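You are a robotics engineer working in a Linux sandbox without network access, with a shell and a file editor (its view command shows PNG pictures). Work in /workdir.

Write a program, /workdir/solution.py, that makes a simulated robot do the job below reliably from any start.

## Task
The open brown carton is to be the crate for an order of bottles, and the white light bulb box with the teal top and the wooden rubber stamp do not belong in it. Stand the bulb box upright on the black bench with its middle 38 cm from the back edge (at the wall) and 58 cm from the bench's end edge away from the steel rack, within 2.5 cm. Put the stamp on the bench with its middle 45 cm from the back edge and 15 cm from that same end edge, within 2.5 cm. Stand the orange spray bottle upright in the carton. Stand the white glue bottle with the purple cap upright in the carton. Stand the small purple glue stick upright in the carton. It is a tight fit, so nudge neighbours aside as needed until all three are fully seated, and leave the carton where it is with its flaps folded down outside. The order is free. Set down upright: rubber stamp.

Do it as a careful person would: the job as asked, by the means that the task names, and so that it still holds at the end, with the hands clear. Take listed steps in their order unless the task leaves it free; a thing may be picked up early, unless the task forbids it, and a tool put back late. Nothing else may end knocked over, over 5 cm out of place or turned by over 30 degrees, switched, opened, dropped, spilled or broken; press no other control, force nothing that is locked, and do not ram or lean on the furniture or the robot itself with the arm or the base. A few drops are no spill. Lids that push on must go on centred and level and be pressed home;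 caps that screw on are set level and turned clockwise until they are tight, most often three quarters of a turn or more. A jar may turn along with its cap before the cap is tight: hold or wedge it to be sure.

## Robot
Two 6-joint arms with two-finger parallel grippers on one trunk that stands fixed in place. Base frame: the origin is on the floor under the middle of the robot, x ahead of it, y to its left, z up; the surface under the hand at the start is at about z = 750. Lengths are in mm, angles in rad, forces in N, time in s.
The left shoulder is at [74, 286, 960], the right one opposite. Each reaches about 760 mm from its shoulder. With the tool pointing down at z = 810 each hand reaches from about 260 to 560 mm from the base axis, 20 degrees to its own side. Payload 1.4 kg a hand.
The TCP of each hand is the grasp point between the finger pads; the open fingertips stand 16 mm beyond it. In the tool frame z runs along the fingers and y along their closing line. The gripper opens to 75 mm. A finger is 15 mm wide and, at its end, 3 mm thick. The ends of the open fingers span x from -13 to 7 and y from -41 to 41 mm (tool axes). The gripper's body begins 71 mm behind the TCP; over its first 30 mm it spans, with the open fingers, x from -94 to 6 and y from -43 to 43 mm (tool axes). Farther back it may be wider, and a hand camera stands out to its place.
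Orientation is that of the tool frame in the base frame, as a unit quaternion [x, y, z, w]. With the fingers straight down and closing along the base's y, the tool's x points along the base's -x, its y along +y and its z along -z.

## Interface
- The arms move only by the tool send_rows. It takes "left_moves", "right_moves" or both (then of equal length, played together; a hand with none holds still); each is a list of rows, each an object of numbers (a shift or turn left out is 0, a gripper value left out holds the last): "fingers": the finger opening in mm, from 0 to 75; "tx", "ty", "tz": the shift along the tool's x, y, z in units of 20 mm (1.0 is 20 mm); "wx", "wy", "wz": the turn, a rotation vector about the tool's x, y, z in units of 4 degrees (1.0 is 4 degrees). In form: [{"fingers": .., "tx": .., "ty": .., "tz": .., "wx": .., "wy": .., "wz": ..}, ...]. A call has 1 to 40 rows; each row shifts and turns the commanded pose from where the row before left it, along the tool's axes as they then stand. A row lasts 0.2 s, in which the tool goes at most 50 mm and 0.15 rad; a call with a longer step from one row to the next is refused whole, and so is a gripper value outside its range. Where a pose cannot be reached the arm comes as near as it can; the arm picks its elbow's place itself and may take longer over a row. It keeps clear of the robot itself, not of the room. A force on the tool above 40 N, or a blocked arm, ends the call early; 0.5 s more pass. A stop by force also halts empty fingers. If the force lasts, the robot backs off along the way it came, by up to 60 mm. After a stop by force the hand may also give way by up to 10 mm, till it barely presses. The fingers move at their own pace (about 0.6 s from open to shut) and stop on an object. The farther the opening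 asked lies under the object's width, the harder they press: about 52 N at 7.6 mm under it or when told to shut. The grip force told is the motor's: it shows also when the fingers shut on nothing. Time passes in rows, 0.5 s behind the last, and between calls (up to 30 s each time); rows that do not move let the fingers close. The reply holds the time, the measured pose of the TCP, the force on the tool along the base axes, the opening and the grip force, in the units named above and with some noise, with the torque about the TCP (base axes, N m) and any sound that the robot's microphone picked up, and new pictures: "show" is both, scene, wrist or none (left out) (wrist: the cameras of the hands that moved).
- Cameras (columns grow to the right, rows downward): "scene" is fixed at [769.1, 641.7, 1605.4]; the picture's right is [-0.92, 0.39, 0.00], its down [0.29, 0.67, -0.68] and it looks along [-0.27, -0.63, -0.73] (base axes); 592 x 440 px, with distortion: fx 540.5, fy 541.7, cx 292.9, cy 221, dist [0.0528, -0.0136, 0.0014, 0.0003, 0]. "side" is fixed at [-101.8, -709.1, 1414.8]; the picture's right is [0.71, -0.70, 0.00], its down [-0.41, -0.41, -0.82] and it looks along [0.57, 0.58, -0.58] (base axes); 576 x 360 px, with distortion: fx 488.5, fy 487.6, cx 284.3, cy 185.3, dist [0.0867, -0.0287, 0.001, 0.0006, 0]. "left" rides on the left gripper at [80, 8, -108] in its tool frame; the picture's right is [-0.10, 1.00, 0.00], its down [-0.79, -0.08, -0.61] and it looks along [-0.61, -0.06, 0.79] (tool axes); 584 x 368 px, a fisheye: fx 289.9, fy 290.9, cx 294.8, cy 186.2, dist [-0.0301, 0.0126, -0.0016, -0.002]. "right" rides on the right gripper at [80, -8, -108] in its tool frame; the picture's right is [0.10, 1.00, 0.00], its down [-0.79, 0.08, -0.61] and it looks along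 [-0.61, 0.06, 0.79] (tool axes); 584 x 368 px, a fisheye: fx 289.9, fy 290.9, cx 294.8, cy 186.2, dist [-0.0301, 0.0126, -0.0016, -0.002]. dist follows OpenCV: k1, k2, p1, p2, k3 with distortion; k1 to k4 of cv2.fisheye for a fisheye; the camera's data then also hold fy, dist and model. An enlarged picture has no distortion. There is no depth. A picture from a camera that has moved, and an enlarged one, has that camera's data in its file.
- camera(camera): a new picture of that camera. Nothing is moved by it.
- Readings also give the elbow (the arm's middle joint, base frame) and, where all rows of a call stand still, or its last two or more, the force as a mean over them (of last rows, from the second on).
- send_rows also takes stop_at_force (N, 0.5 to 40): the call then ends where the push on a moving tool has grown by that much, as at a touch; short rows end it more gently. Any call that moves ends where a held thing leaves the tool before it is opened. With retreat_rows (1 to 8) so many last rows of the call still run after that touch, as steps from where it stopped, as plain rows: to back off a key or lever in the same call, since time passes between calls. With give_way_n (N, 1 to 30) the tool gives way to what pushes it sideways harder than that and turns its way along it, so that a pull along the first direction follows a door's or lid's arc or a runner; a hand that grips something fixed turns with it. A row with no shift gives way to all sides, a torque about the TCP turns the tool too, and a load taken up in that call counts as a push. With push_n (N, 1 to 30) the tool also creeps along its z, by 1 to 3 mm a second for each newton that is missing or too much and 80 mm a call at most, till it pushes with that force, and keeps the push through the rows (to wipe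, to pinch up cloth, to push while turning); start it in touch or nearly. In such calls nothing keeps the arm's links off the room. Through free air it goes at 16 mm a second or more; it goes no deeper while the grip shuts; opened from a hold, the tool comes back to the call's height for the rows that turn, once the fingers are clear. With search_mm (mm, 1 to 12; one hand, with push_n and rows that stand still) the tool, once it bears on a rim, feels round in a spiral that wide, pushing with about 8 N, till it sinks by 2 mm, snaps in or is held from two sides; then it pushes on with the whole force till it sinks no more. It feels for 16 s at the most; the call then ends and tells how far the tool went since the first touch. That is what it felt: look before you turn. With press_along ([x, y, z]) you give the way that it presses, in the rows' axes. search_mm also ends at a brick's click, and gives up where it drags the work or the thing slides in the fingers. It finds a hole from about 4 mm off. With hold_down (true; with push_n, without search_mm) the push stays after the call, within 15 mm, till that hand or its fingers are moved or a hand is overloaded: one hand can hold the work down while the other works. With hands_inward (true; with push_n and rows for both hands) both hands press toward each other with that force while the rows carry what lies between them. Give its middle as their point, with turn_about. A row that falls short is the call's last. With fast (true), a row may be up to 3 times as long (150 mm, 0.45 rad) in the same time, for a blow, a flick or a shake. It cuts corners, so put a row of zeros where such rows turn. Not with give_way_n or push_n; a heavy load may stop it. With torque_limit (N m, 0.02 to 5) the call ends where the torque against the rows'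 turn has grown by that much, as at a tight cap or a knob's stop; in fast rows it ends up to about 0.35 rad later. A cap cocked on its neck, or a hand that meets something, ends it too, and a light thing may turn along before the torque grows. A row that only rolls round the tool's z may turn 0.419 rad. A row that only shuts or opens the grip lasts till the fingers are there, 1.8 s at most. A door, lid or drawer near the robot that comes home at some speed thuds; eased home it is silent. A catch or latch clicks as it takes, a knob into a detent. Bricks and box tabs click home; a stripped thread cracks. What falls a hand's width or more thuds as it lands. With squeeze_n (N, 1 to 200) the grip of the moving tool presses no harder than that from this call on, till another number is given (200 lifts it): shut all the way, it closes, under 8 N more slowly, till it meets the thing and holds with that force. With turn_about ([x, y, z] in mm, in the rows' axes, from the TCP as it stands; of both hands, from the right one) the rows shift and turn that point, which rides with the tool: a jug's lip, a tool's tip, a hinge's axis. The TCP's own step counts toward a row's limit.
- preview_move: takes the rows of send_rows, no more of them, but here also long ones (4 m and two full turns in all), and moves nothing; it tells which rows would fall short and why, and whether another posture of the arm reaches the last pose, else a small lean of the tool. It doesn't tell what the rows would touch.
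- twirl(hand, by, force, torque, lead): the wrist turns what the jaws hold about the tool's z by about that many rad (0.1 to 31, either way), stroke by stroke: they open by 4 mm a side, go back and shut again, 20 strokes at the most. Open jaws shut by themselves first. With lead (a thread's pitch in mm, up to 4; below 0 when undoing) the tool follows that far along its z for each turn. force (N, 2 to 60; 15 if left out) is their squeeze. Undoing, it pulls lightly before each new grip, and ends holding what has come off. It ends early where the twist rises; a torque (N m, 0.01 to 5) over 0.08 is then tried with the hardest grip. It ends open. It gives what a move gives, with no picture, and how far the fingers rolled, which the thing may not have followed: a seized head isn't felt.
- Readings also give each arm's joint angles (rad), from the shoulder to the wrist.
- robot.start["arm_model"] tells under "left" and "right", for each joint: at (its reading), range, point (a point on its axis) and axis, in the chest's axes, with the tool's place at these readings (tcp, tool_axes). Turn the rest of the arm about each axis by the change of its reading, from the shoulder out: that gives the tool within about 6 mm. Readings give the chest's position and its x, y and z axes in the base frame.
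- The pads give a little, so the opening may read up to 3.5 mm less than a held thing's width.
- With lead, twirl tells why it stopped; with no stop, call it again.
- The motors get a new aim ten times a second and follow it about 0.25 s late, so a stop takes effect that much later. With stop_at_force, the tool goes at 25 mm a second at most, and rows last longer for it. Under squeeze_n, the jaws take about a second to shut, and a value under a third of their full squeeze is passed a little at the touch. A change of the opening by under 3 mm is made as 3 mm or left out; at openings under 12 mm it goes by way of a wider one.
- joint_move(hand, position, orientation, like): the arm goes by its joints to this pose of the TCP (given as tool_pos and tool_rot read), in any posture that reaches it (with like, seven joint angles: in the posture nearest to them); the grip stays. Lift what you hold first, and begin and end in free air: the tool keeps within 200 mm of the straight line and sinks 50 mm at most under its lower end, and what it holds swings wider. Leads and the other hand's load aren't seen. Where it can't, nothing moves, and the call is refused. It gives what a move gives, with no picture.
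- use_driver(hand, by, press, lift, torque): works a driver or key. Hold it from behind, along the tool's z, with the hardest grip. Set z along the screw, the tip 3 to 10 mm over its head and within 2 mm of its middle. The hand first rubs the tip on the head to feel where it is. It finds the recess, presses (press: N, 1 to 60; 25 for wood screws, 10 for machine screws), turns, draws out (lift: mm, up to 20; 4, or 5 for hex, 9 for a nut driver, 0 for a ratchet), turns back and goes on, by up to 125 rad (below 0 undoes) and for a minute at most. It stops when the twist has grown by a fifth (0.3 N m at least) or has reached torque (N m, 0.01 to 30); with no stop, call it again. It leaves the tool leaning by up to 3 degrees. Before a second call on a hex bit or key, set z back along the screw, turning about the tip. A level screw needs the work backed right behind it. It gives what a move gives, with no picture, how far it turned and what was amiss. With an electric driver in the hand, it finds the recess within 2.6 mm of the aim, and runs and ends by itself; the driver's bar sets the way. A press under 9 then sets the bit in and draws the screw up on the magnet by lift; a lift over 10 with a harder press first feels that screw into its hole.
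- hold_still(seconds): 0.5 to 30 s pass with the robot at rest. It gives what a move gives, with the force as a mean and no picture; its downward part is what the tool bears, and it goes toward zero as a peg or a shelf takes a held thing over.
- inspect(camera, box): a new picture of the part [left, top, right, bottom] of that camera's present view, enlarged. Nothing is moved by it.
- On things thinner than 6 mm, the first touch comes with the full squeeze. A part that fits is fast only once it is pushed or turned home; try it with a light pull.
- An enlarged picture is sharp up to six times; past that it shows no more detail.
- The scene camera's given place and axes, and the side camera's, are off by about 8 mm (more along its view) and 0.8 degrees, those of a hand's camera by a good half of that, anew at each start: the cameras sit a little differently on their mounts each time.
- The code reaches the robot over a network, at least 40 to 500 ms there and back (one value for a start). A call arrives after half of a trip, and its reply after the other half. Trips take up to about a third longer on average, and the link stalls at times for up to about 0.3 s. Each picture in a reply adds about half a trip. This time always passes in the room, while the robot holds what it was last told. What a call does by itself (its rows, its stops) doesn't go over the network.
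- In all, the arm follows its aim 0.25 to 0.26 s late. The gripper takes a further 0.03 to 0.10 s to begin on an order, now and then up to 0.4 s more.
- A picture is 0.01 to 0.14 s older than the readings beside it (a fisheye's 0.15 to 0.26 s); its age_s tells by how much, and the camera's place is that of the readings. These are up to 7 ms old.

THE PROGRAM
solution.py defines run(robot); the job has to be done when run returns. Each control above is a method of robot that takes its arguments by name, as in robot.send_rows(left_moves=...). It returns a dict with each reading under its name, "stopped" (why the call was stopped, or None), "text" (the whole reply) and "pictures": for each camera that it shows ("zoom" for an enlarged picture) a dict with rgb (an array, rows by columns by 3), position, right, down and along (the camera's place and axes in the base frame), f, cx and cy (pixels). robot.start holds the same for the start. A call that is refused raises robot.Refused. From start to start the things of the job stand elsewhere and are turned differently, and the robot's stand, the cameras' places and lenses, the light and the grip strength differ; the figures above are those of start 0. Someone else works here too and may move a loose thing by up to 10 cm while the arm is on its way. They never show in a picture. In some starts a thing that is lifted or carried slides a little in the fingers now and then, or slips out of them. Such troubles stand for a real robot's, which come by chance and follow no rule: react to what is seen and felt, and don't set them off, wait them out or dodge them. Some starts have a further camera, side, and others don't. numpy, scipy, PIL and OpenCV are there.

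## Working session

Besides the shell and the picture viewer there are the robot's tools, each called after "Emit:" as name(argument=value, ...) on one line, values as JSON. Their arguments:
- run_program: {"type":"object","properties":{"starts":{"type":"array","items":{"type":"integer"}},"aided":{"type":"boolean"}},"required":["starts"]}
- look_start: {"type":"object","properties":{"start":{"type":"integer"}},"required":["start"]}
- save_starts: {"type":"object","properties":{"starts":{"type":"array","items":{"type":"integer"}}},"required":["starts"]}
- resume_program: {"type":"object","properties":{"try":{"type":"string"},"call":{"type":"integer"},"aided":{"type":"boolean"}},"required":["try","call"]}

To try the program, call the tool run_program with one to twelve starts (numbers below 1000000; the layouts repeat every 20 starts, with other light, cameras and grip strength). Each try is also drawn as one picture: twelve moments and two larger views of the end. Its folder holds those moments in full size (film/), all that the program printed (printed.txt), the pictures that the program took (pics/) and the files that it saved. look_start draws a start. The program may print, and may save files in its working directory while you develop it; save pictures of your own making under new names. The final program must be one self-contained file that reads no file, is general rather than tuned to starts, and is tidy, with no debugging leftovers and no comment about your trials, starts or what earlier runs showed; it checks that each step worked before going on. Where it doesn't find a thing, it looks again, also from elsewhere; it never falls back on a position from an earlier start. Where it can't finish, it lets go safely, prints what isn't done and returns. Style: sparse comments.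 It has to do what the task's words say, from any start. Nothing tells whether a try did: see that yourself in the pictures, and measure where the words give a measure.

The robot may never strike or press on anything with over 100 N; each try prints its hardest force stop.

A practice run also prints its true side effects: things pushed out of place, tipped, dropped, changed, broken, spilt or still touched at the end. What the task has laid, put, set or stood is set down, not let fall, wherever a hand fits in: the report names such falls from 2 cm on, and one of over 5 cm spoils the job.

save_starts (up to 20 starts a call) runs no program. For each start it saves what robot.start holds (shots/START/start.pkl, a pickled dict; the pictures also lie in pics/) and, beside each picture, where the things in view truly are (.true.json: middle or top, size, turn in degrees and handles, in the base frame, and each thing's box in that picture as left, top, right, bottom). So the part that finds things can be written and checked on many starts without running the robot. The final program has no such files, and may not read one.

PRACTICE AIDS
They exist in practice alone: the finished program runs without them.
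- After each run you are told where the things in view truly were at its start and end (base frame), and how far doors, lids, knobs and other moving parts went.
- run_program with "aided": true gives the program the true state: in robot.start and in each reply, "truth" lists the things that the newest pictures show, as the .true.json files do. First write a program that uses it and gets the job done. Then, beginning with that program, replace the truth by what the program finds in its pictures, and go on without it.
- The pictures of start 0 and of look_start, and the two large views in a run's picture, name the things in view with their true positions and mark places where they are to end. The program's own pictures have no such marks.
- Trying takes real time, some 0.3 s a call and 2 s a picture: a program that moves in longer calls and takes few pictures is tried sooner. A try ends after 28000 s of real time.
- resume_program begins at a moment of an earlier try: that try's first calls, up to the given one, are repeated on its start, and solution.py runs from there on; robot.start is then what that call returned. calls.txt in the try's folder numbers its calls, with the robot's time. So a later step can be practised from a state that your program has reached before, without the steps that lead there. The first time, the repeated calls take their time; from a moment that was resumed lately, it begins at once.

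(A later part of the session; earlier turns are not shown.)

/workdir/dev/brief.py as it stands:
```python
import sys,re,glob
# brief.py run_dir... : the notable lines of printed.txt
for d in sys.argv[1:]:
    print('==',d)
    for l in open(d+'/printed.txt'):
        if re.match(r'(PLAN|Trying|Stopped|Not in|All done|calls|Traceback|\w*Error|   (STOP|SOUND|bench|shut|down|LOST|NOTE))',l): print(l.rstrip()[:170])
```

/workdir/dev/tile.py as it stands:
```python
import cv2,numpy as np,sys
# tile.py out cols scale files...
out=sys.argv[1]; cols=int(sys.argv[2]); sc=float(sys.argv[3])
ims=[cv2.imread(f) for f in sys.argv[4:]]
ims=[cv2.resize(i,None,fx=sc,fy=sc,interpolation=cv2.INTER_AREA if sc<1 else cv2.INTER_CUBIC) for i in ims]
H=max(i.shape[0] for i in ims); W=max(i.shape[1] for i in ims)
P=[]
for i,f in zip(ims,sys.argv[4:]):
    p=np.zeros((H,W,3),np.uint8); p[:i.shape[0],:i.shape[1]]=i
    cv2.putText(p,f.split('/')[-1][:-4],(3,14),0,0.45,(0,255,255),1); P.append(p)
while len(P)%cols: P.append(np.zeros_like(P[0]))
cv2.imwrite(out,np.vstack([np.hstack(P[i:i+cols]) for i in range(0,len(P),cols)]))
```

Emit:
run_program(starts=[22,29,33,27], aided=true)

```text
start 22: the program ran to its end; ended at 665 s after 400 calls; force stops 0; side effects: none; picture: runs/009_start22/film.png
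truly, at the start (base frame, mm): light bulb box middle [452.0, 72.0, 808.0], turned -90.0 degrees; black bench top top [760.0, 90.0, 750.0], turned -90.0 degrees; rubber stamp middle [501.0, 121.0, 792.0], turned -90.0 degrees; small spray bottle middle [468.0, 282.0, 862.0], turned -149.0 degrees; glue bottle middle [382.0, -69.0, 837.0], turned 169.0 degrees; glue stick middle [669.0, -224.0, 798.0], turned 158.0 degrees; small spray bottle trigger middle [494.0, 298.0, 930.0], turned to -0.0 degrees (shut 0.0, open 20.0); order carton left flap middle [439.0, 141.0, 846.0], turned to 255.0 degrees (shut 0.0, open 125.0); order carton front flap middle [414.0, 34.0, 843.0], turned to 255.0 degrees (shut 0.0, open 125.0); order carton back flap middle [546.0, 166.0, 843.0], turned to 255.0 degrees (shut 0.0, open 125.0); order carton middle [480.0, 100.0, 810.0], turned -45.0 degrees; order carton right flap middle [521.0, 59.0, 846.0], turned to 255.0 degrees (shut 0.0, open 125.0); sponge middle [590.0, -365.0, 766.0]
truly, at the end (base frame, mm): light bulb box middle [665.0, -81.0, 805.0], turned -163.0 degrees; black bench top top [760.0, 90.0, 750.0], turned -90.0 degrees; rubber stamp middle [596.0, 347.0, 789.0], turned -73.0 degrees; small spray bottle middle [513.0, 125.0, 866.0], turned 180.0 degrees; glue bottle middle [447.0, 72.0, 841.0], turned 104.0 degrees; glue stick middle [492.0, 72.0, 802.0], turned -129.0 degrees
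truly, parts that move: small spray bottle trigger turns from 0 (shut) to 20 (open) degrees: -0 at the start, -0 to -0 on the way, -0 at the end; order carton left flap turns from 0 (shut) to 125 (open) degrees: 255 at the start, 255 to 255 on the way, 255 at the end; order carton front flap turns from 0 (shut) to 125 (open) degrees: 255 at the start, 255 to 255 on the way, 255 at the end; order carton back flap turns from 0 (shut) to 125 (open) degrees: 255 at the start, 255 to 255 on the way, 255 at the end; order carton right flap turns from 0 (shut) to 125 (open) degrees: 255 at the start, 255 to 255 on the way, 255 at the end; tape dispenser hub spring slides from 0 (shut) to 3 (open) mm: 1.1 at the start, 1.1 to 1.1 on the way, 1.1 at the end; tape dispenser guard turns from 10 (shut) to 80 (open) degrees: 0 at the start, 0 to 0 on the way, 0 at the end; tape dispenser roller turns from 0 (shut) to 360 (open) degrees: -0 at the start, -0 to -0 on the way, -0 at the end
6.] 158 90 share 0.1 score 0.04
   guess stick [422. -30. 766.] 135 90 share 0.09 score 0.04
   guess stick [407.  -5. 762.] 112 90 share 0.25 score 0.12
   guess stick [516.  75. 766.] -158 90 share 0.02 score 0.0
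   guess glue [457.  79. 753.] -75 0 share 0.83 score 0.46
   guess glue [457.  79. 753.] -75 0 share 0.8 score 0.44
   guess glue [457.  79. 753.] 0 0 share 0.57 score 0.29
   guess glue [457.  78. 753.] 112 0 share 0.84 score 0.46
   guess glue [457.  79. 753.] 158 0 share 0.83 score 0.46
   guess glue [457.  78. 753.] 68 0 share 0.58 score 0.31
   guess glue [473.  53. 771.] -158 90 share 0.05 score -0.0
   #58 call 363 t=606 carton@[480. 100.] 45.0 off [10.2  6.6] | spray [ 1.1 -0.1 -0.7] y-1 l0.6/0
   look ['scene', 'side', 'left', 'right'] {'carton': 0.9, 'box': 0.9, 'stick': 0.53, 'glue': 0.8, 'spray': 0.83}
   #59 call 369 t=618 carton@[480. 100.] 45.0 off [10.2  6.5] | spray [ 0.8  0.  -1.4] y-0 l0.2/0
   glide miss [ 0.8 -0.1  0.5] bias [ 0.19 -0.02 -0.21 -0.04  0.4  -0.05]
   look ['scene', 'side', 'left', 'right'] {'carton': 0.89, 'box': 0.87, 'stick': 0.59, 'glue': 0.79, 'spray': 0.82}
   #60 call 375 t=624 carton@[480. 100.] 45.0 off [10.2  6.6] | spray [-0.   0.  -1.7] y-1 l0.4/0
   glide miss [-0.8 -1.4  1.8] bias [ 0.22 -0.34  0.11 -0.26  0.23 -0.16]
   look ['scene', 'side', 'left', 'right'] {'carton': 0.9, 'box': 0.85, 'stamp': 1.0, 'stick': 1.0, 'glue': 0.85, 'spray': 0.85}
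   #61 call 380 t=630 carton@[480. 100.] 45.0 off [10.2  6.6] | spray [ 0.3 -0.  -1.8] y-1 l0.6/1
   glide miss [ 1.1  1.8 -1.4] bias [ 0.13 -0.14 -0.05 -0.19  0.29 -0.18]
   look ['scene', 'side', 'left', 'right'] {'carton': 0.91, 'box': 0.87, 'stamp': 0.82, 'stick': 0.93, 'glue': 0.86, 'spray': 0.88}
   #62 call 385 t=636 carton@[480. 100.] 45.0 off [10.2  6.6] | spray [ 0.5  0.  -1.3] y0 l0.4/0
   look ['scene', 'side', 'left', 'right'] {'carton': 0.91, 'box': 0.88, 'stamp': 0.82, 'stick': 0.79, 'glue': 0.91, 'spray': 0.88}
   #63 call 391 t=641 carton@[480. 100.] 45.0 off [10.2  6.6] | spray [ 0.  -0.1 -1.4] y-1 l0.3/0
   down [-1.2 -0.7 -0.4] 0.3
   look ['scene', 'side', 'left', 'right'] {'carton': 0.88, 'box': 0.75, 'stamp': 0.91, 'glue': 0.92, 'spray': 0.87}
   #64 call 400 t=664 carton@[480. 100.] 45.0 off [10.2  6.6] | box [ 0.1 -1.1 -0.6] y-1 l0.4/0 | stamp [ 1.3  0.7 -1.3] y-46 l0.0/0 | stick [-2.1 -6.  -0. ] y0 l9.4/0 | glue [-0.3  0.4 -0.2] y1 l0.0/0 | spray [-0.1 -0.1 -1.1] y-1 l0.1/0
Not in place: glue stick
calls 400 pics 240 t 664 cpu 60

start 29: the program ran to its end; ended at 663 s after 371 calls; force stops 0; side effects: none; picture: runs/009_start29/film.png
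truly, at the start (base frame, mm): light bulb box middle [502.0, -78.0, 808.0], turned -90.0 degrees; black bench top top [810.0, -60.0, 750.0], turned -90.0 degrees; rubber stamp middle [551.0, -29.0, 792.0], turned -90.0 degrees; small spray bottle middle [457.0, 148.0, 862.0], turned -66.0 degrees; glue bottle middle [426.0, -308.0, 837.0], turned 144.0 degrees; glue stick middle [743.0, -291.0, 798.0], turned -148.0 degrees; small spray bottle trigger middle [444.0, 176.0, 930.0], turned to -0.0 degrees (shut 0.0, open 20.0); order carton front flap middle [464.0, -116.0, 843.0], turned to 255.0 degrees (shut 0.0, open 125.0); order carton left flap middle [489.0, -9.0, 846.0], turned to 255.0 degrees (shut 0.0, open 125.0); order carton right flap middle [571.0, -91.0, 846.0], turned to 255.0 degrees (shut 0.0, open 125.0); order carton middle [530.0, -50.0, 810.0], turned -45.0 degrees; order carton back flap middle [596.0, 16.0, 843.0], turned to 255.0 degrees (shut 0.0, open 125.0)
truly, at the end (base frame, mm): light bulb box middle [713.0, -230.0, 805.0], turned 180.0 degrees; black bench top top [810.0, -60.0, 750.0], turned -90.0 degrees; rubber stamp middle [644.0, 199.0, 789.0], turned -62.0 degrees; small spray bottle middle [503.0, -69.0, 866.0], turned -90.0 degrees; glue bottle middle [563.0, -15.0, 841.0], turned 152.0 degrees; glue stick middle [554.0, -66.0, 802.0], turned 138.0 degrees
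truly, parts that move: small spray bottle trigger turns from 0 (shut) to 20 (open) degrees: -0 at the start, -0 to -0 on the way, -0 at the end; order carton front flap turns from 0 (shut) to 125 (open) degrees: 255 at the start, 255 to 255 on the way, 255 at the end; order carton left flap turns from 0 (shut) to 125 (open) degrees: 255 at the start, 255 to 255 on the way, 255 at the end; order carton right flap turns from 0 (shut) to 125 (open) degrees: 255 at the start, 255 to 255 on the way, 255 at the end; order carton back flap turns from 0 (shut) to 125 (open) degrees: 255 at the start, 255 to 255 on the way, 255 at the end; tape dispenser hub spring slides from 0 (shut) to 3 (open) mm: 1.1 at the start, 1.1 to 1.1 on the way, 1.1 at the end; tape dispenser guard turns from 10 (shut) to 80 (open) degrees: 0 at the start, 0 to 0 on the way, 0 at the end
 0.21]
   look ['scene', 'side', 'left'] {'carton': 0.87, 'box': 0.96, 'stamp': 0.67, 'glue': 0.96, 'spray': 0.9}
   #52 call 323 t=594 carton@[529. -51.] 45.0 off [-6.1  1.2] | spray [-0.3 -0.4  0.1] y0 l0.2/0
   glide miss [-0.1  0.8 -0.5] bias [ 0.38 -0.62 -0.08  0.04  0.27  0.17]
   look ['scene', 'side', 'left'] {'carton': 0.86, 'box': 0.74, 'stamp': 0.69, 'glue': 0.98, 'spray': 0.9}
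   #53 call 327 t=598 carton@[529. -51.] 45.0 off [-6.1  1.2] | spray [-0.3 -0.4  0.1] y0 l0.2/0
   shut 24.0
   look ['scene', 'side', 'left'] {'carton': 0.9, 'box': 0.94, 'stamp': 0.69, 'glue': 0.95, 'spray': 0.93}
   #54 call 333 t=607 carton@[529. -51.] 45.0 off [-6.1  1.2] | spray [-0.   0.5 -0.3] y-0 l0.7/1
   look ['scene', 'side', 'left', 'right'] {'carton': 0.86, 'box': 0.89, 'stamp': 0.74, 'stick': 0.79, 'glue': 0.86, 'spray': 0.85}
   #55 call 339 t=617 carton@[529. -51.] 45.0 off [-6.1  1.1] | spray [0.5 0.1 0.1] y-0 l12.5/13
   glide miss [-0.6  0.6 -3.9] bias [ 0.43 -0.13  0.58  0.57 -0.01  0.52]
   look ['scene', 'side', 'left', 'right'] {'carton': 0.88, 'box': 0.91, 'stamp': 0.8, 'stick': 0.88, 'glue': 0.83, 'spray': 0.85}
   #56 call 345 t=623 carton@[529. -51.] 45.0 off [-6.1  1.1] | spray [ 1.  -0.4  0.1] y0 l10.5/11
   glide miss [-1.   0.7 -4.2] bias [ 0.42 -0.07  0.83  0.44  0.03  0.65]
   look ['scene', 'side', 'left', 'right'] {'carton': 0.87, 'box': 0.92, 'stamp': 0.75, 'stick': 0.73, 'glue': 0.9, 'spray': 0.83}
   #57 call 350 t=628 carton@[529. -51.] 45.0 off [-6.1  1.1] | spray [ 0.6 -0.6 -0.8] y-1 l3.9/4
   glide miss [-0.8  0.5 -0.1] bias [ 0.38 -0.33  0.99  0.33 -0.07  0.64]
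   look ['scene', 'side', 'left', 'right'] {'carton': 0.89, 'box': 0.91, 'stamp': 0.7, 'stick': 0.73, 'glue': 0.89, 'spray': 0.88}
   #58 call 356 t=635 carton@[529. -51.] 45.0 off [-6.1  1.1] | spray [-0.3 -1.  -1.3] y0 l0.3/1
   look ['scene', 'side', 'left', 'right'] {'carton': 0.9, 'box': 0.92, 'stamp': 0.78, 'stick': 0.73, 'glue': 0.89, 'spray': 0.88}
   #59 call 362 t=641 carton@[529. -51.] 45.0 off [-6.1  1.1] | spray [-0.1 -1.1 -0.8] y-0 l0.5/0
   down [-0.7 -1.9 -0. ] 0.5
   look ['scene', 'side', 'left', 'right'] {'carton': 0.88, 'box': 0.82, 'stamp': 0.87, 'glue': 0.85, 'spray': 0.89}
   #60 call 371 t=661 carton@[529. -51.] 45.0 off [-6.2  1.1] | box [-0.  -0.6  0.2] y-0 l0.3/0 | stamp [ 0.   0.1 -1.7] y-39 l0.0/0 | stick [ 0.5 -0.6 -0.2] y0 l0.2/0 | glue [ 0.3 -0.4 -0.5] y-1 l0.0/0 | spray [ 0.3  0.1 -0.8] y0 l0.0/0
All done.
calls 371 pics 220 t 661 cpu 56

start 33: the program ran to its end; ended at 2704 s after 2437 calls; force stops 0; side effects: bulb box is still touched; picture: runs/009_start33/film.png
truly, at the start (base frame, mm): light bulb box middle [452.0, -128.0, 808.0], turned -90.0 degrees; black bench top top [760.0, -110.0, 750.0], turned -90.0 degrees; rubber stamp middle [501.0, -79.0, 792.0], turned -90.0 degrees; small spray bottle middle [462.0, 205.0, 862.0], turned -78.0 degrees; glue bottle middle [412.0, -248.0, 837.0], turned 5.0 degrees; glue stick middle [607.0, -471.0, 798.0], turned 83.0 degrees; order carton front flap middle [414.0, -166.0, 843.0], turned to 255.0 degrees (shut 0.0, open 125.0); order carton left flap middle [439.0, -59.0, 846.0], turned to 255.0 degrees (shut 0.0, open 125.0); order carton right flap middle [521.0, -141.0, 846.0], turned to 255.0 degrees (shut 0.0, open 125.0); order carton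 middle [480.0, -100.0, 810.0], turned -45.0 degrees; small spray bottle trigger middle [456.0, 235.0, 930.0], turned to -0.0 degrees (shut 0.0, open 20.0); order carton back flap middle [546.0, -34.0, 843.0], turned to 255.0 degrees (shut 0.0, open 125.0)
truly, at the end (base frame, mm): light bulb box middle [669.0, -299.0, 844.0], turned 180.0 degrees; black bench top top [760.0, -110.0, 750.0], turned -90.0 degrees; rubber stamp middle [594.0, 149.0, 789.0], turned -108.0 degrees; small spray bottle middle [462.0, 205.0, 862.0], turned -78.0 degrees; order carton top [480.0, -100.0, 754.0], turned -45.0 degrees; glue bottle middle [412.0, -248.0, 837.0], turned 5.0 degrees; glue stick middle [607.0, -471.0, 798.0], turned 83.0 degrees; order carton right flap middle [521.0, -141.0, 846.0], turned to 255.0 degrees (shut 0.0, open 125.0); new tape roll middle [863.0, -136.0, 767.0], turned -83.0 degrees; order carton middle [480.0, -100.0, 810.0], turned -45.0 degrees; order carton front flap middle [414.0, -166.0, 843.0], turned to 255.0 degrees (shut 0.0, open 125.0); order carton back flap middle [546.0, -34.0, 843.0], turned to 255.0 degrees (shut 0.0, open 125.0); sponge middle [590.0, -565.0, 766.0]; order carton left flap middle [439.0, -59.0, 846.0], turned to 255.0 degrees (shut 0.0, open 125.0); tape dispenser hub spring middle [852.0, 14.0, 770.0], slid to 1.1 (shut 0.0, open 3.0); spent tape roll middle [852.0, 49.0, 769.0], turned -23.0 degrees
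truly, parts that move: order carton front flap turns from 0 (shut) to 125 (open) degrees: 255 at the start, 255 to 255 on the way, 255 at the end; order carton left flap turns from 0 (shut) to 125 (open) degrees: 255 at the start, 255 to 255 on the way, 255 at the end; order carton right flap turns from 0 (shut) to 125 (open) degrees: 255 at the start, 255 to 255 on the way, 255 at the end; small spray bottle trigger turns from 0 (shut) to 20 (open) degrees: -0 at the start, -0 to -0 on the way, -0 at the end; order carton back flap turns from 0 (shut) to 125 (open) degrees: 255 at the start, 255 to 255 on the way, 255 at the end; tape dispenser hub spring slides from 0 (shut) to 3 (open) mm: 1.1 at the start, 1.1 to 1.1 on the way, 1.1 at the end; tape dispenser guard turns from 10 (shut) to 80 (open) degrees: 0 at the start, 0 to 0 on the way, 0 at the end
 [ -0.8 -10.8] | box [11.1 14.8  3.4] y1 l1.9/3
   down [11.4  1.2  4.6] 1.9
   look ['scene', 'side', 'right'] {'box': 0.76}
   #494 call 2383 t=2653 carton@[ 480. -100.] 45.0 off [ -0.8 -10.8] | box [11.4 13.4  6.9] y2 l0.9/0
   look ['scene', 'side', 'right'] {'box': 0.71}
   #495 call 2387 t=2656 carton@[ 480. -100.] 45.0 off [ -0.8 -10.8] | box [12.  14.3  4.2] y1 l0.8/0
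   glide miss [ 0.7  1.3 -2.9] bias [ 0.18 -0.54  0.25 -0.08 -0.18  0.42]
   look ['scene', 'side', 'right'] {'box': 0.71}
   #496 call 2391 t=2660 carton@[ 480. -100.] 45.0 off [ -0.8 -10.8] | box [11.1 14.   4.2] y1 l0.5/1
   look ['scene', 'side', 'right'] {'box': 0.69}
   #497 call 2396 t=2664 carton@[ 480. -100.] 45.0 off [ -0.8 -10.8] | box [10.8 13.9  4.1] y1 l0.7/1
   down [ 2.9 -0.8  4.2] 0.7
   look ['scene', 'side', 'right'] {'box': 0.69}
   #498 call 2400 t=2667 carton@[ 480. -100.] 45.0 off [ -0.8 -10.8] | box [10.5 13.9  3.3] y2 l1.5/2
   down [ 6.3 -0.4  4.4] 1.5
   look ['scene', 'side', 'right'] {'box': 0.68}
   #499 call 2404 t=2670 carton@[ 480. -100.] 45.0 off [ -0.8 -10.8] | box [10.9 13.9  3.4] y1 l2.4/3
   down [11.6 -0.5  4.6] 2.4
   look ['scene', 'side', 'right'] {'box': 0.69}
   #500 call 2410 t=2677 carton@[ 480. -100.] 45.0 off [ -0.8 -10.8] | box [11.3 14.1  4. ] y1 l1.1/2
   look ['scene', 'side', 'right'] {'box': 0.7}
   #501 call 2414 t=2681 carton@[ 480. -100.] 45.0 off [ -0.8 -10.8] | box [11.1 13.9  4.3] y2 l0.0/1
   glide miss [-0.2 -0.8 -3.2] bias [ 0.13 -0.52  0.21  0.   -0.19  0.44]
   look ['scene', 'side', 'right'] {'box': 0.69}
   #502 call 2418 t=2685 carton@[ 480. -100.] 45.0 off [ -0.8 -10.8] | box [11.7 14.4  4.3] y2 l0.2/0
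   look ['scene', 'side', 'right'] {'box': 0.66}
   #503 call 2423 t=2689 carton@[ 480. -100.] 45.0 off [ -0.8 -10.8] | box [10.9 14.3  3.3] y2 l0.9/2
   down [ 4.2 -0.4  4.4] 0.9
   look ['scene', 'side', 'right'] {'box': 0.64}
   #504 call 2427 t=2692 carton@[ 480. -100.] 45.0 off [ -0.8 -10.8] | box [10.4 14.1  3.1] y1 l1.8/2
   down [7.5 0.8 4.2] 1.8
   look ['scene', 'side', 'right'] {'box': 0.62}
   #505 call 2431 t=2696 carton@[ 480. -100.] 45.0 off [ -0.8 -10.8] | box [10.2 14.7  3.5] y1 l2.7/3
   down [11.2  1.4  4.7] 2.7
   look ['scene', 'side', 'right'] {'box': 0.65}
   #506 call 2437 t=2702 carton@[ 480. -100.] 45.0 off [ -0.8 -10.8] | box [11.2 14.7  4.2] y1 l1.6/2
Trying again: the bulb box did not go down.
Not in place: bulb box, glue stick, glue bottle, spray bottle
calls 2437 pics 1569 t 2702 cpu 170

start 27: the program ran to its end; ended at 673 s after 339 calls; force stops 0; side effects: glue tipped; glue was dropped, not set down; picture: runs/009_start27/film.png
truly, at the start (base frame, mm): light bulb box middle [452.0, 72.0, 808.0], turned -90.0 degrees; black bench top top [760.0, 90.0, 750.0], turned -90.0 degrees; rubber stamp middle [501.0, 121.0, 792.0], turned -90.0 degrees; small spray bottle middle [362.0, 348.0, 862.0], turned -9.0 degrees; glue bottle middle [381.0, -179.0, 837.0], turned -104.0 degrees; glue stick middle [663.0, -271.0, 798.0], turned -69.0 degrees; order carton left flap middle [439.0, 141.0, 846.0], turned to 255.0 degrees (shut 0.0, open 125.0); order carton front flap middle [414.0, 34.0, 843.0], turned to 255.0 degrees (shut 0.0, open 125.0); small spray bottle trigger middle [331.0, 353.0, 930.0], turned to -0.0 degrees (shut 0.0, open 20.0); order carton middle [480.0, 100.0, 810.0], turned -45.0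 degrees; order carton right flap middle [521.0, 59.0, 846.0], turned to 255.0 degrees (shut 0.0, open 125.0); order carton back flap middle [546.0, 166.0, 843.0], turned to 255.0 degrees (shut 0.0, open 125.0); sponge middle [590.0, -365.0, 766.0]
truly, at the end (base frame, mm): light bulb box middle [662.0, -84.0, 805.0], turned -61.0 degrees; black bench top top [760.0, 90.0, 750.0], turned -90.0 degrees; rubber stamp middle [592.0, 345.0, 789.0], turned -17.0 degrees; small spray bottle middle [362.0, 348.0, 862.0], turned -9.0 degrees; glue bottle middle [285.0, -212.0, 771.0], turned -73.0 degrees; glue stick middle [502.0, 73.0, 802.0], turned -13.0 degrees; small spray bottle trigger middle [331.0, 353.0, 930.0], turned to -0.0 degrees (shut 0.0, open 20.0)
truly, parts that move: order carton left flap turns from 0 (shut) to 125 (open) degrees: 255 at the start, 255 to 255 on the way, 255 at the end; order carton front flap turns from 0 (shut) to 125 (open) degrees: 255 at the start, 255 to 255 on the way, 255 at the end; small spray bottle trigger turns from 0 (shut) to 20 (open) degrees: -0 at the start, -0 to -0 on the way, -0 at the end; order carton right flap turns from 0 (shut) to 125 (open) degrees: 255 at the start, 255 to 255 on the way, 255 at the end; order carton back flap turns from 0 (shut) to 125 (open) degrees: 255 at the start, 255 to 255 on the way, 255 at the end; tape dispenser hub spring slides from 0 (shut) to 3 (open) mm: 1.1 at the start, 1.1 to 1.1 on the way, 1.1 at the end; tape dispenser guard turns from 10 (shut) to 80 (open) degrees: 0 at the start, 0 to 0 on the way, 0 at the end
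0.77, 'glue': 0.89}
   #52 call 321 t=635 carton@[481.  99.] 45.0 off [-5.1  0.9] | glue [ 0.8 -0.8  0.3] y1 l0.1/0
   glide miss [0.6 0.2 2.2] bias [-0.13 -0.27 -0.25  0.62  0.03 -0.11]
   look ['scene', 'side', 'right'] {'carton': 0.93, 'box': 0.79, 'glue': 0.89}
   #53 call 325 t=640 carton@[481.  99.] 45.0 off [-5.1  0.9] | glue [ 0.8 -1.   0.3] y1 l0.1/0
   glide miss [0.1 0.7 0.5] bias [-0.05 -0.33 -0.2   0.54  0.15  0.05]
   look ['scene', 'side', 'right'] {'carton': 0.95, 'box': 0.79, 'glue': 0.87}
   #54 call 329 t=645 carton@[481.  99.] 45.0 off [-5.1  0.9] | glue [ 0.8 -1.1  0.3] y1 l0.1/0
   shut 28.9
   STOP t: 654.0
left_tool_pos: [330.8, 541.3, 1181.4]
left_tool_rot: [0.432, 0.802, 0.136, 0.389]
left_wrist_force: [-0.4, 0.2, -0.4]
left_moment: [-0.02, -0.01, 0.02]
left_grip_width: 40.4
left_grasp_force: 0.0
left_joint angles: [-0.949, 0.099, 0.0, 1.04, 1.531, 0.834, -1.752]
left_elbow: [87.1, 338.0, 1222.8]
right_tool_pos: [389.2, -178.8, 926.7]
right_tool_rot: [-0.01, 0.959, -0.006, 0.282]
right_wrist_force: [0.5, 0.3, 1.8]
right_moment: [-0.03, 0.05, -0.02]
right_grip_width: 0.0
right_grasp_force: 38.4
right_joint angles: [0.419, 0.01, 0.0, 2.08, 0.522, 1.796, 0.337]
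right_elbow: [80.8, -291.1, 1224.1]
right joints allow a turn about the tool's z of: [1.745, -2.443]
chest position: [-0.2, -0.1, 960.0]
chest axes: [[1.0, 0.0, 0.0], [0.0, 1.0, 0.0], [0.0, 0.0, 1.0]]
stopped in row 6 (right hand): the held thing left the tool; the commanded pose is now the measured one
Trying again: stopped in row 6 (right hand): the held thing left the tool; the commanded pose is now the measured one.
   look ['scene', 'side', 'left', 'right'] {'carton': 0.91, 'box': 0.74, 'stamp': 0.91, 'stick': 0.93, 'glue': 0.08, 'spray': 0.71}
   guess glue [ 377. -179.  750.] 77 0 share 0.12 score 0.0
   guess glue [ 377. -179.  750.] 77 0 share 0.12 score 0.0
   guess glue [ 362. -176.  771.] -67 90 share 0.91 score 0.54
   guess glue [ 364. -216.  771.] -90 90 share 0.91 score 0.54
   guess glue [ 177. -371.  771.] 158 90 share 0.26 score 0.04
   guess glue [775. 174. 771.] 158 90 share 0.15 score 0.02
   guess glue [736. 201. 771.] 135 90 share 0.19 score 0.03
   #55 call 339 t=671 carton@[481.  99.] 45.0 off [-5.1  0.9] | box [ 1.7 -0.7 -0.3] y0 l0.2/0 | stamp [ 0.6 -0.4 -1.2] y-43 l0.1/0 | stick [ 1.1 -1.3 -0.6] y0 l0.2/0 | glue [ 0.5 -1.6 -0.2] y-0 l90.4/90 | spray [ 0.5 -0.1  0.2] y-0 l0.3/0
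Not in place: glue bottle, spray bottle
calls 339 pics 205 t 671 cpu 49
```

```bash
cd /workdir; python dev/brief.py runs/009_*
```

```text
== runs/009_start22
   bench 563.0000000000001 399.0 -0.25 scores 22.8 24.0
PLAN box left parks 4.5 4.7 tilt 15 [  0.   0. 103.] [346. 217. 750.]
   shut 58.1
   down [0.1 0.4 0.3] 0.2
PLAN stamp left  2.2 1.0 tilt 20 [ 0.  0. 61.] [607. 356. 750.]
   shut 29.8
   down [ 1.4 -0.  -0.5] 0.4
PLAN box right  1.1 0.8 tilt 45 [ 0.  0. 88.] [675. -75. 750.]
   shut 58.1
   down [ 0.9 -0.3 -0.1] 0.1
PLAN stick right parks 0.5 6.4 tilt 56 [ 0.  0. 76.] [ 524. -114.  750.]
   shut 23.6
   down [ 0.3  0.6 -0. ] 0.6
PLAN stick left  0.8 2.0 tilt 40 [ 0.  0. 76.] [513.  95. 753.]
   shut 23.8
   down [ 3.4 -1.6 -0. ] 0.8
PLAN glue right  0.6 1.7 tilt 48 [  1.  -2. 143.] [453.  75. 753.]
   shut 28.7
   down [ 0.1 -0.3  0.1] 0.6
PLAN spray left  0.4 1.6 tilt 40 [  0.   0. 209.] [516. 132. 753.]
   shut 23.8
   down [-1.2 -0.7 -0.4] 0.3
Not in place: glue stick
calls 400 pics 240 t 664 cpu 60
== runs/009_start27
   bench 563.0 399.0 0.0 scores 29.5 27.4
PLAN box left parks 5.0 4.5 tilt 15 [  0.   0. 103.] [329. 207. 750.]
   shut 58.0
   down [ 0.6 -0.7  1.5] 0.5
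PLAN stamp left  2.2 1.0 tilt 25 [ 0.  0. 61.] [589. 347. 750.]
   shut 29.8
   down [ 1.3  1.1 -1.8] 1.2
PLAN box right  1.1 0.8 tilt 55 [ 0.  0. 88.] [659. -83. 750.]
   shut 58.0
   down [ 0.9 -1.  -0.6] 0.3
PLAN stick right parks 0.8 6.6 tilt 56 [ 0.  0. 76.] [ 509. -123.  750.]
   shut 23.6
   down [ 1.6  1.4 -0. ] 0.4
PLAN stick left  0.8 2.1 tilt 48 [ 0.  0. 86.] [487.  78. 753.]
   shut 23.6
   down [  1.3 -15.9   5.5] 15.2
   down [  3.5 -18.2   4.2] 15.4
   down [  6.8 -21.9   1.8] 15.3
PLAN glue right  0.4 1.5 tilt 32 [ -0.   2. 144.] [445.  69. 753.]
   shut 28.9
   STOP t: 654.0
Trying again: stopped in row 6 (right hand): the held thing left the tool; the commanded pose is now the measured one.
Not in place: glue bottle, spray bottle
calls 339 pics 205 t 671 cpu 49
== runs/009_start29
   bench 563.0 399.0 -0.25 scores 29.7 25.2
PLAN box right parks 4.8 9.5 tilt 15 [  0.   0. 103.] [ 556. -269.  750.]
   shut 58.2
   down [ 1.2 -1.   0.3] 0.2
PLAN stamp left  11.7 1.0 tilt 30 [ 0.  0. 61.] [638. 201. 750.]
   shut 29.7
   down [ 0.5  0.7 -1.8] 0.2
PLAN stick right  1.6 3.2 tilt 56 [ 0.  0. 86.] [534. -72. 753.]
   shut 23.7
   down [ 2.2 -0.4 -0.3] 0.6
PLAN glue right  0.5 1.5 tilt 48 [  1.   2. 143.] [557. -16. 753.]
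   shut 28.8
   STOP t: 414.2
Trying again: stopped in row 9 (right hand): the held thing left the tool; the commanded pose is now the measured one.
PLAN glue right  0.3 1.6 tilt 32 [  0.   2. 144.] [557. -16. 753.]
   shut 28.8
   down [ 0.8  2.1 -0. ] 0.3
PLAN box right  0.8 0.7 tilt 50 [ 0.  0. 88.] [ 706. -230.  750.]
   shut 57.9
   down [1.2 0.9 0. ] 0.1
PLAN spray left  0.5 2.1 tilt 55 [  0.   0. 209.] [497. -75. 753.]
   shut 24.0
   down [-0.7 -1.9 -0. ] 0.5
All done.
calls 371 pics 220 t 661 cpu 56
== runs/009_start33
   bench 566.0 399.0 0.5 scores 25.6 23.1
PLAN box right parks 4.5 4.2 tilt 20 [  0.   0. 103.] [ 581. -268.  750.]
   shut 57.5
   down [-0.5  6.7  1.9] 3.6
PLAN stamp left  3.9 1.0 tilt 25 [ 0.  0. 61.] [597. 142. 750.]
   shut 29.9
   down [-1.5 -0.  -2.8] 0.4
PLAN box right  0.8 0.7 tilt 45 [ 0.  0. 88.] [ 671. -287.  750.]
   shut 56.4
   down [ 6.8 -0.3  4.8] 1.3
   down [ 7.4 -0.2  3.8] 1.6
   down [10.4  0.4  3.6] 2.2
   down [6.  1.2 4.6] 1.2
   down [7.6 2.9 4.2] 1.2
   down [8.6 2.3 4.3] 0.9
   down [6.5 0.1 5.5] 1.5
   down [7.3 0.7 5.3] 1.6
   down [9.2 0.6 5. ] 1.2
Trying again: the bulb box did not go down.
   down [ 5.4 -1.2  6. ] 1.1
   down [ 7.8 -0.4  5.7] 1.5
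   down [11.5 -0.2  5.4] 2.0
   down [ 2.  -3.8  2.4] 0.6
PLAN box right  0.8 0.7 tilt 40 [ 0.  0. 88.] [ 671. -287.  750.]
   shut 56.1
   down [6.5 0.7 7.5] 1.0
   down [6.7 0.9 7.8] 0.2
   down [7.2 1.  7.5] 0.4
   down [4.3 1.6 7.9] 0.6
   down [4.8 1.6 7.8] 0.3
   down [6.9 1.4 7.7] 0.3
   down [5.2 1.1 8.3] 1.4
   down [9.1 2.7 5.8] 2.5
   down [10.8  2.4  5.7] 1.8
Trying again: the bulb box did not go down.
   down [3.3 0.9 4.8] 0.8
   down [6.  0.8 4.7] 1.3
   down [10.6  0.8  5. ] 1.5
   down [3.8 1.3 5.2] 1.0
   down [7.9 2.4 5.5] 1.9
   down [11.5  2.8  5.6] 2.5
   down [ 3.3 -0.2  2.6] 0.8
PLAN box right  0.8 0.7 tilt 40 [ 0.  0. 88.] [ 671. -287.  750.]
   shut 55.8
   down [ 5.9 -2.7  8.2] 0.8
   down [ 7.3 -0.8  3.6] 0.4
   down [ 8.  -0.7  3.6] 0.1
   down [4.5 0.9 6.9] 0.9
   down [5.2 1.  6.3] 0.4
   down [6.9 1.  7.2] 0.5
   down [5.2 2.1 7.1] 0.7
   down [5.5 1.8 7. ] 0.4
   down [8.6 3.4 4.1] 0.4
Trying again: the bulb box did not go down.
   down [ 4.1 -1.5  5. ] 1.1
   down [ 6.3 -0.9  4.7] 1.7
   down [10.5 -0.6  5.3] 2.4
   down [3.4 2.2 4.7] 1.2
   down [7.1 2.2 5.2] 1.5
   down [9.8 2.5 4.8] 1.9
   down [3.2 1.3 5. ] 0.9
   down [8.3 2.  5.1] 2.1
   down [10.7  2.2  5.6] 2.4
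Trying again: the bulb box did not go down.
   down [3.9 1.1 5.4] 1.0
   down [ 6.7 -2.   2.8] 1.7
PLAN box right  0.8 0.7 tilt 40 [ 0.  0. 88.] [ 671. -287.  750.]
   shut 55.4
   down [4.9 0.9 7.9] 0.6
   down [6.3 0.7 6. ] 0.1
   down [8.  0.5 5.8] 0.5
   down [ 5.6 -0.   6.7] 0.9
   down [6.3 0.1 6.3] 0.2
   down [7.7 0.3 5.5] 0.4
   down [5.8 1.4 7.2] 1.3
   down [6.6 3.1 4.4] 1.0
   down [7.3 2.7 3.8] 0.5
Trying again: the bulb box did not go down.
   down [3.8 0.6 4.5] 0.9
   down [8.3 1.4 4.6] 2.1
   down [9.9 0.8 4.5] 2.3
   down [ 5.6 -0.1  4.7] 1.3
   down [7.6 0.1 4.8] 1.8
   down [10.5 -0.1  5. ] 2.4
   down [3.2 0.3 4. ] 0.9
   down [7.8 0.2 4.5] 1.9
   down [9.1 0.  4.5] 1.9
Trying again: the bulb box did not go down.
   down [ 3.1 -0.7  4.2] 0.8
   down [ 7.3 -1.3  4.7] 1.8
   down [10.1 -1.4  4.8] 2.4
   down [ 3.4 -1.4  4.3] 1.0
   down [ 6.1 -1.3  4.5] 1.7
   down [11.3 -1.5  5.2] 3.0
   down [4.5 0.1 5.9] 1.0
   down [ 7.6 -0.2  6.1] 1.6
   down [ 9.5 -0.3  6.2] 1.4
Trying again: the bulb box did not go down.
   down [1.5 3.1 1.9] 0.4
PLAN box right  0.8 0.7 tilt 45 [ 0.  0. 88.] [ 671. -287.  750.]
   shut 55.1
   down [5.  0.7 6.6] 0.7
   down [5.5 0.9 6.5] 0.1
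   down [7.3 0.8 6.1] 0.4
   down [ 5.3 -1.2  7.3] 1.3
   down [ 8.3 -0.6  7.4] 1.7
   down [9.1 0.5 4.6] 1.5
   down [ 4.3 -0.3  4.4] 1.1
   down [6.3 0.2 4.5] 1.6
   down [11.1  0.8  4.8] 2.5
Trying again: the bulb box did not go down.
   down [3.9 1.5 4.4] 0.9
   down [8.3 1.7 4.7] 1.9
   down [10.4  1.4  4.3] 2.0
   down [ 3.3 -2.2  4.7] 1.0
   down [ 5.8 -1.9  4.3] 1.6
   down [11.2 -1.3  4.5] 2.8
   down [ 4.6 -0.3  4.4] 1.1
   down [7.  0.4 4.3] 1.6
   down [10.8 -0.1  3.8] 2.5
Trying again: the bulb box did not go down.
   down [3.  0.4 3.9] 0.8
   down [5.5 0.8 3.9] 1.4
   down [ 9.5 -0.8  2.4] 2.2
PLAN box right  0.8 0.7 tilt 50 [ 0.  0. 88.] [ 671. -287.  750.]
   shut 55.1
   down [ 4.9 -0.5  5.1] 1.3
   down [7.8 0.1 4.6] 1.4
   down [8.7 0.6 3.9] 0.4
   down [ 4.1 -0.8  4.2] 1.0
   down [ 7.2 -0.7  4.6] 1.7
   down [ 9.5 -0.1  4.4] 2.1
   down [ 3.2 -0.8  4.6] 0.8
   down [ 6.3 -0.2  4.5] 1.7
   down [10.3  0.5  5. ] 2.2
Trying again: the bulb box did not go down.
   down [ 4.3 -0.5  4.8] 1.2
   down [ 9.3 -0.3  5.2] 2.4
   down [ 9.5 -2.8  0.9] 2.3
PLAN box right  0.8 0.7 tilt 50 [ 0.  0. 88.] [ 671. -287.  750.]
   shut 55.1
   down [5.1 1.3 7. ] 1.3
   down [8.1 2.1 4.8] 1.8
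   down [9.  2.  4.2] 0.7
   down [ 4.2 -0.3  4.4] 0.9
   down [7.4 1.  4.2] 1.9
   down [9.3 1.2 4.4] 1.8
   down [5.1 2.1 4.4] 1.3
   down [8.2 2.2 4.8] 2.0
   down [8.8 2.4 4.6] 1.9
Trying again: the bulb box did not go down.
   down [ 3.8 -0.2  4.5] 0.9
   down [8.7 0.2 4.4] 2.2
   down [9.2 0.6 4.3] 1.8
   down [-0.   1.6 -0.3] 0.4
PLAN box right  0.8 0.7 tilt 40 [ 0.  0. 88.] [ 671. -287.  750.]
   shut 54.7
   down [4.2 0.3 6.2] 0.8
   down [4.6 0.3 6. ] 0.7
   down [5.2 0.3 5.4] 0.6
   down [ 4.8 -0.8  6.5] 1.1
   down [ 5.3 -0.5  6.3] 0.9
   down [ 6.  -0.7  6. ] 0.3
   down [ 5.6 -1.6  6.7] 1.1
   down [ 7.6 -1.   7. ] 1.5
   down [ 8.9 -0.8  6.8] 0.9
Trying again: the bulb box did not go down.
   down [ 3.5 -2.6  4.3] 1.0
   down [ 5.9 -1.7  4. ] 1.4
   down [10.7 -1.6  4.5] 2.5
   down [3.6 0.6 2.9] 0.8
PLAN box right  0.8 0.7 tilt 45 [ 0.  0. 88.] [ 671. -287.  750.]
   shut 54.7
   down [5.7 1.3 6.2] 1.2
   down [6.4 1.1 6.1] 0.9
   down [7.2 1.  5.5] 0.3
   down [6.  0.3 6.9] 1.5
   down [7.8 1.7 4.5] 1.7
   down [10.8  1.6  4.5] 2.1
   down [ 4.  -0.5  4. ] 1.1
   down [7.4 0.2 4.8] 1.8
   down [13.3  1.9  4.7] 3.1
Trying again: the bulb box did not go down.
   down [ 3.9 -0.6  3.4] 0.8
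PLAN box right  0.8 0.7 tilt 40 [ 0.  0. 88.] [ 671. -287.  750.]
   shut 55.1
   down [ 4.5 -0.   6.9] 0.6
   down [ 5.5 -0.2  5.2] 0.5
   down [6.4 0.1 5.3] 0.7
   down [4.6 1.4 6.4] 1.1
   down [5.4 1.3 6. ] 0.5
   down [6.3 1.4 5.6] 0.7
   down [4.2 1.4 6.4] 1.1
   down [8.2 1.6 7. ] 1.7
   down [8.6 1.1 6.2] 0.8
Trying again: the bulb box did not go down.
   down [ 3.7 -0.1  4.2] 0.7
   down [ 8.8 -0.1  4.6] 1.5
   down [ 9.4 -0.1  3.6] 0.6
   down [4.1 0.9 4.3] 1.0
   down [8.4 0.7 4.9] 1.9
   down [9.3 0.9 4.2] 0.9
   down [ 1.   1.7 -0.8] 0.8
PLAN box right  0.8 0.7 tilt 40 [ 0.  0. 88.] [ 671. -287.  750.]
   shut 54.7
   down [4.7 1.4 7. ] 1.3
   down [5.2 1.8 6.9] 0.9
   down [6.2 1.4 6. ] 0.4
   down [ 3.5 -2.4  6.5] 0.9
   down [ 8.6 -1.5  6.6] 1.9
   down [10.5 -1.1  6.5] 1.8
   down [4.6 0.8 6.8] 1.0
   down [7.7 0.7 6.4] 1.8
   down [9.5 1.  6.5] 0.9
Trying again: the bulb box did not go down.
   down [3.1 0.7 3.9] 1.0
   down [6.3 0.7 3.9] 1.6
   down [13.3  1.2  4.2] 3.2
   down [ 4.1 -1.2  4. ] 0.8
   down [ 7.4 -1.2  4.2] 1.5
   down [12.1 -1.   4.6] 2.0
   down [3.9 1.7 4.1] 0.7
   down [6.4 1.4 4.2] 1.4
   down [11.   1.6  4.5] 2.1
Trying again: the bulb box did not go down.
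   down [2.8 1.4 4. ] 0.6
   down [8.1 1.9 4.2] 1.8
   down [11.5  1.6  5.1] 2.6
   down [ 4.2 -0.8  4.5] 0.9
   down [8.1 0.6 4.3] 2.1
   down [10.3 -1.8  0.8] 2.7
PLAN box right  0.8 0.8 tilt 40 [ 0.  0. 88.] [ 671. -287.  750.]
   shut 54.7
   down [ 5.9 -0.5  6. ] 0.2
   down [ 6.4 -0.1  5.7] 0.2
   down [ 6.7 -0.2  5.4] 0.8
   down [ 6.2 -1.5  6.6] 1.4
   down [ 7.1 -0.5  6.8] 1.2
   down [ 7.8 -0.8  6. ] 0.3
   down [ 5.2 -1.4  6.8] 1.2
   down [ 9.  -0.4  7.2] 1.9
   down [10.5  0.   6.8] 1.7
Trying again: the bulb box did not go down.
   down [ 6.2 -0.1  6.5] 1.4
   down [7.9 1.1 4.1] 1.7
   down [11.4  1.2  4.6] 1.9
   down [ 2.9 -0.8  4.2] 0.7
   down [ 6.3 -0.4  4.4] 1.5
   down [11.6 -0.5  4.6] 2.4
   down [ 4.2 -0.4  4.4] 0.9
   down [7.5 0.8 4.2] 1.8
   down [11.2  1.4  4.7] 2.7
Trying again: the bulb box did not go down.
Not in place: bulb box, glue stick, glue bottle, spray bottle
calls 2437 pics 1569 t 2702 cpu 170
```

```bash
cd /workdir && ls -l --time-style=full-iso runs/009_*/printed.txt runs/009_*/look001.jpg | cut -c30-; grep -v '^   guess' runs/009_start33/printed.txt | head -42 | cut -c1-250
```

```text
91 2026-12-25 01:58:16.913855923 +0000 runs/009_start22/look001.jpg
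96 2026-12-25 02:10:02.385885679 +0000 runs/009_start22/printed.txt
67 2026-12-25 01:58:11.576860716 +0000 runs/009_start27/look001.jpg
51 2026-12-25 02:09:34.977884523 +0000 runs/009_start27/printed.txt
43 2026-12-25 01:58:09.172274116 +0000 runs/009_start29/look001.jpg
85 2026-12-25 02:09:18.685883835 +0000 runs/009_start29/printed.txt
87 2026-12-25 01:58:14.061076713 +0000 runs/009_start33/look001.jpg
79 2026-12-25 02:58:22.826008014 +0000 runs/009_start33/printed.txt
   look ['left'] {'carton': 0.85, 'box': 0.98, 'stick': 1.0, 'glue': 1.0, 'spray': 0.8}
   look ['left'] {'carton': 0.79, 'box': 0.82, 'stick': 1.0, 'glue': 0.98, 'spray': 0.92}
   look ['left'] {'carton': 0.87, 'box': 0.97, 'stamp': 1.0, 'stick': 0.98, 'glue': 0.97}
   look ['left'] {'carton': 0.86, 'box': 0.96, 'stick': 1.0, 'glue': 0.98, 'spray': 0.94}
   look ['left'] {'carton': 0.8, 'box': 0.92, 'stick': 0.9, 'glue': 0.93, 'spray': 0.91}
   look ['right'] {'carton': 0.89, 'box': 0.94, 'stick': 1.0, 'glue': 0.98}
   look ['right'] {'carton': 0.87, 'box': 0.89, 'glue': 0.94, 'spray': 0.76}
   look ['right'] {'carton': 0.94, 'box': 1.0, 'stamp': 0.98, 'stick': 0.98, 'glue': 1.0, 'spray': 0.85}
   look ['right'] {'carton': 0.9, 'box': 0.91, 'stick': 1.0, 'glue': 0.86, 'spray': 0.96}
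   look ['right'] {'carton': 0.84, 'box': 0.68, 'stick': 0.99, 'glue': 0.8, 'spray': 0.78}
   bench 566.0 399.0 0.5 scores 25.6 23.1
   look ['scene', 'side', 'left', 'right'] {'carton': 0.82, 'box': 0.81, 'stamp': 0.83, 'stick': 0.95, 'glue': 0.9, 'spray': 0.86}
   #1 call 36 t=131 carton@[ 480. -100.] 45.0 off [ 2.9 -7.8] | box [-0.8  0.1  1.2] y0 l0.6/0 | stamp [ 0.3  0.4 -0.6] y-39 l0.1/0 | stick [0.2 0.5 0.1] y0 l0.1/0 | glue [0.2 0.1 0.2] y1 l0.2/0 | spray [-0.   0.4 -0.4] y0 l0.2/0
   look ['scene', 'side', 'left', 'right'] {'carton': 0.83, 'box': 0.82, 'stamp': 0.83, 'stick': 0.95, 'glue': 0.88, 'spray': 0.85}
   #2 call 42 t=138 carton@[ 480. -100.] 45.0 off [ 2.8 -7.8] | box [-0.8  0.2  1.3] y0 l0.7/0 | stamp [ 0.3  0.4 -0.6] y-39 l0.1/0 | stick [0.3 0.5 0.1] y0 l0.1/0 | glue [0.2 0.  0.2] y1 l0.2/0 | spray [-0.1  0.4 -0.4] y0 l0.2/0
PLAN box right parks 4.5 4.2 tilt 20 [  0.   0. 103.] [ 581. -268.  750.]
   look ['scene', 'side', 'right'] {'carton': 0.96, 'box': 0.92, 'stamp': 0.8, 'glue': 0.93, 'spray': 0.75}
   #3 call 47 t=151 carton@[ 480. -100.] 45.0 off [ 2.5 -7.7] | box [-0.5  0.1  1.2] y-0 l0.7/0
   glide miss [ 0.3 -0.6 -2.3] bias [ 0.01  0.05 -0.31  0.28 -0.07  0.02]
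   look ['scene', 'side', 'right'] {'carton': 0.94, 'box': 0.89, 'stamp': 0.78, 'glue': 0.93, 'spray': 0.69}
   #4 call 51 t=155 carton@[ 480. -100.] 45.0 off [ 2.4 -7.6] | box [-0.4 -0.4  1.1] y-0 l0.7/0
   glide miss [1.3 0.1 0.1] bias [ 0.03 -0.01 -0.23  0.07  0.03 -0.11]
   look ['scene', 'side', 'right'] {'carton': 0.87, 'box': 0.73, 'stamp': 0.91, 'glue': 0.96, 'spray': 0.43}
   #5 call 57 t=159 carton@[ 480. -100.] 45.0 off [ 2.3 -7.5] | box [-0.3 -0.2  1.1] y-0 l0.6/0
   shut 57.5
   look ['scene', 'side', 'left', 'right'] {'carton': 0.85, 'box': 0.79, 'stamp': 0.76, 'stick': 0.96, 'glue': 0.96, 'spray': 0.86}
   #6 call 64 t=173 carton@[ 480. -100.] 45.0 off [ 2.4 -7.7] | box [ 0.   1.4 -0.3] y0 l5.2/6
   look ['scene', 'side', 'right'] {'carton': 0.93, 'box': 0.66, 'stick': 0.95, 'glue': 0.92, 'spray': 0.86}
   #7 call 69 t=181 carton@[ 480. -100.] 45.0 off [ 1.9 -7.8] | box [1.1 0.1 1.5] y-0 l3.7/3
   glide miss [ 1.5 -1.2  1.1] bias [ 0.11 -0.06  0.21  0.02  0.16  0.09]
   look ['scene', 'side', 'right'] {'carton': 0.83, 'box': 0.58, 'glue': 0.94}
   #8 call 73 t=188 carton@[ 480. -100.] 45.0 off [ 1.2 -8.1] | box [2.7 2.4 2. ] y1 l2.9/2
   look ['scene', 'side', 'right'] {'carton': 0.92, 'box': 0.55, 'stamp': 0.86, 'glue': 0.93}
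   #9 call 78 t=195 carton@[ 480. -100.] 45.0 off [ 1.4 -9.1] | box [ 3.6  6.4 -0.3] y2 l3.6/4
   down [-0.5  6.7  1.9] 3.6
   look ['scene', 'side', 'left', 'right'] {'carton': 0.85, 'box': 0.66, 'stamp': 0.8, 'stick': 0.96, 'glue': 0.89, 'spray': 0.84}
   #10 call 87 t=214 carton@[ 480. -100.] 45.0 off [ 2.8 -6.8] | box [2.3 3.  0.1] y2 l0.1/0 | stamp [ 0.4  0.3 -0.5] y-40 l0.0/0 | stick [ 0.8 -0.  -0.1] y0 l0.1/0 | glue [ 0.4 -0.2  0.2] y1 l0.2/0 | spray [-0.   0.6 -0.2] y-0 l0.1/0
PLAN stamp left  3.9 1.0 tilt 25 [ 0.  0. 61.] [597. 142. 750.]
   look ['scene', 'side', 'left'] {'carton': 0.93, 'box': 0.81, 'stamp': 0.83, 'stick': 0.97, 'glue': 0.96}
   #11 call 93 t=228 carton@[ 480. -100.] 45.0 off [ 3.  -6.3] | stamp [ 0.5  0.2 -0.6] y-41 l0.0/0
   glide miss [-0.7  2.  -5.7] bias [ 0.01 -0.3   0.33  0.01 -0.12 -0.  ]
   look ['scene', 'side', 'left'] {'carton': 0.92, 'box': 0.84, 'stamp': 0.76, 'glue': 0.97}
```

```bash
cd /workdir && python dev/tile.py dev/t.png 1 0.9 runs/009_start33/look00{7,9}.jpg runs/009_start33/look0{10,22}.jpg
```

```text
(no output)
```

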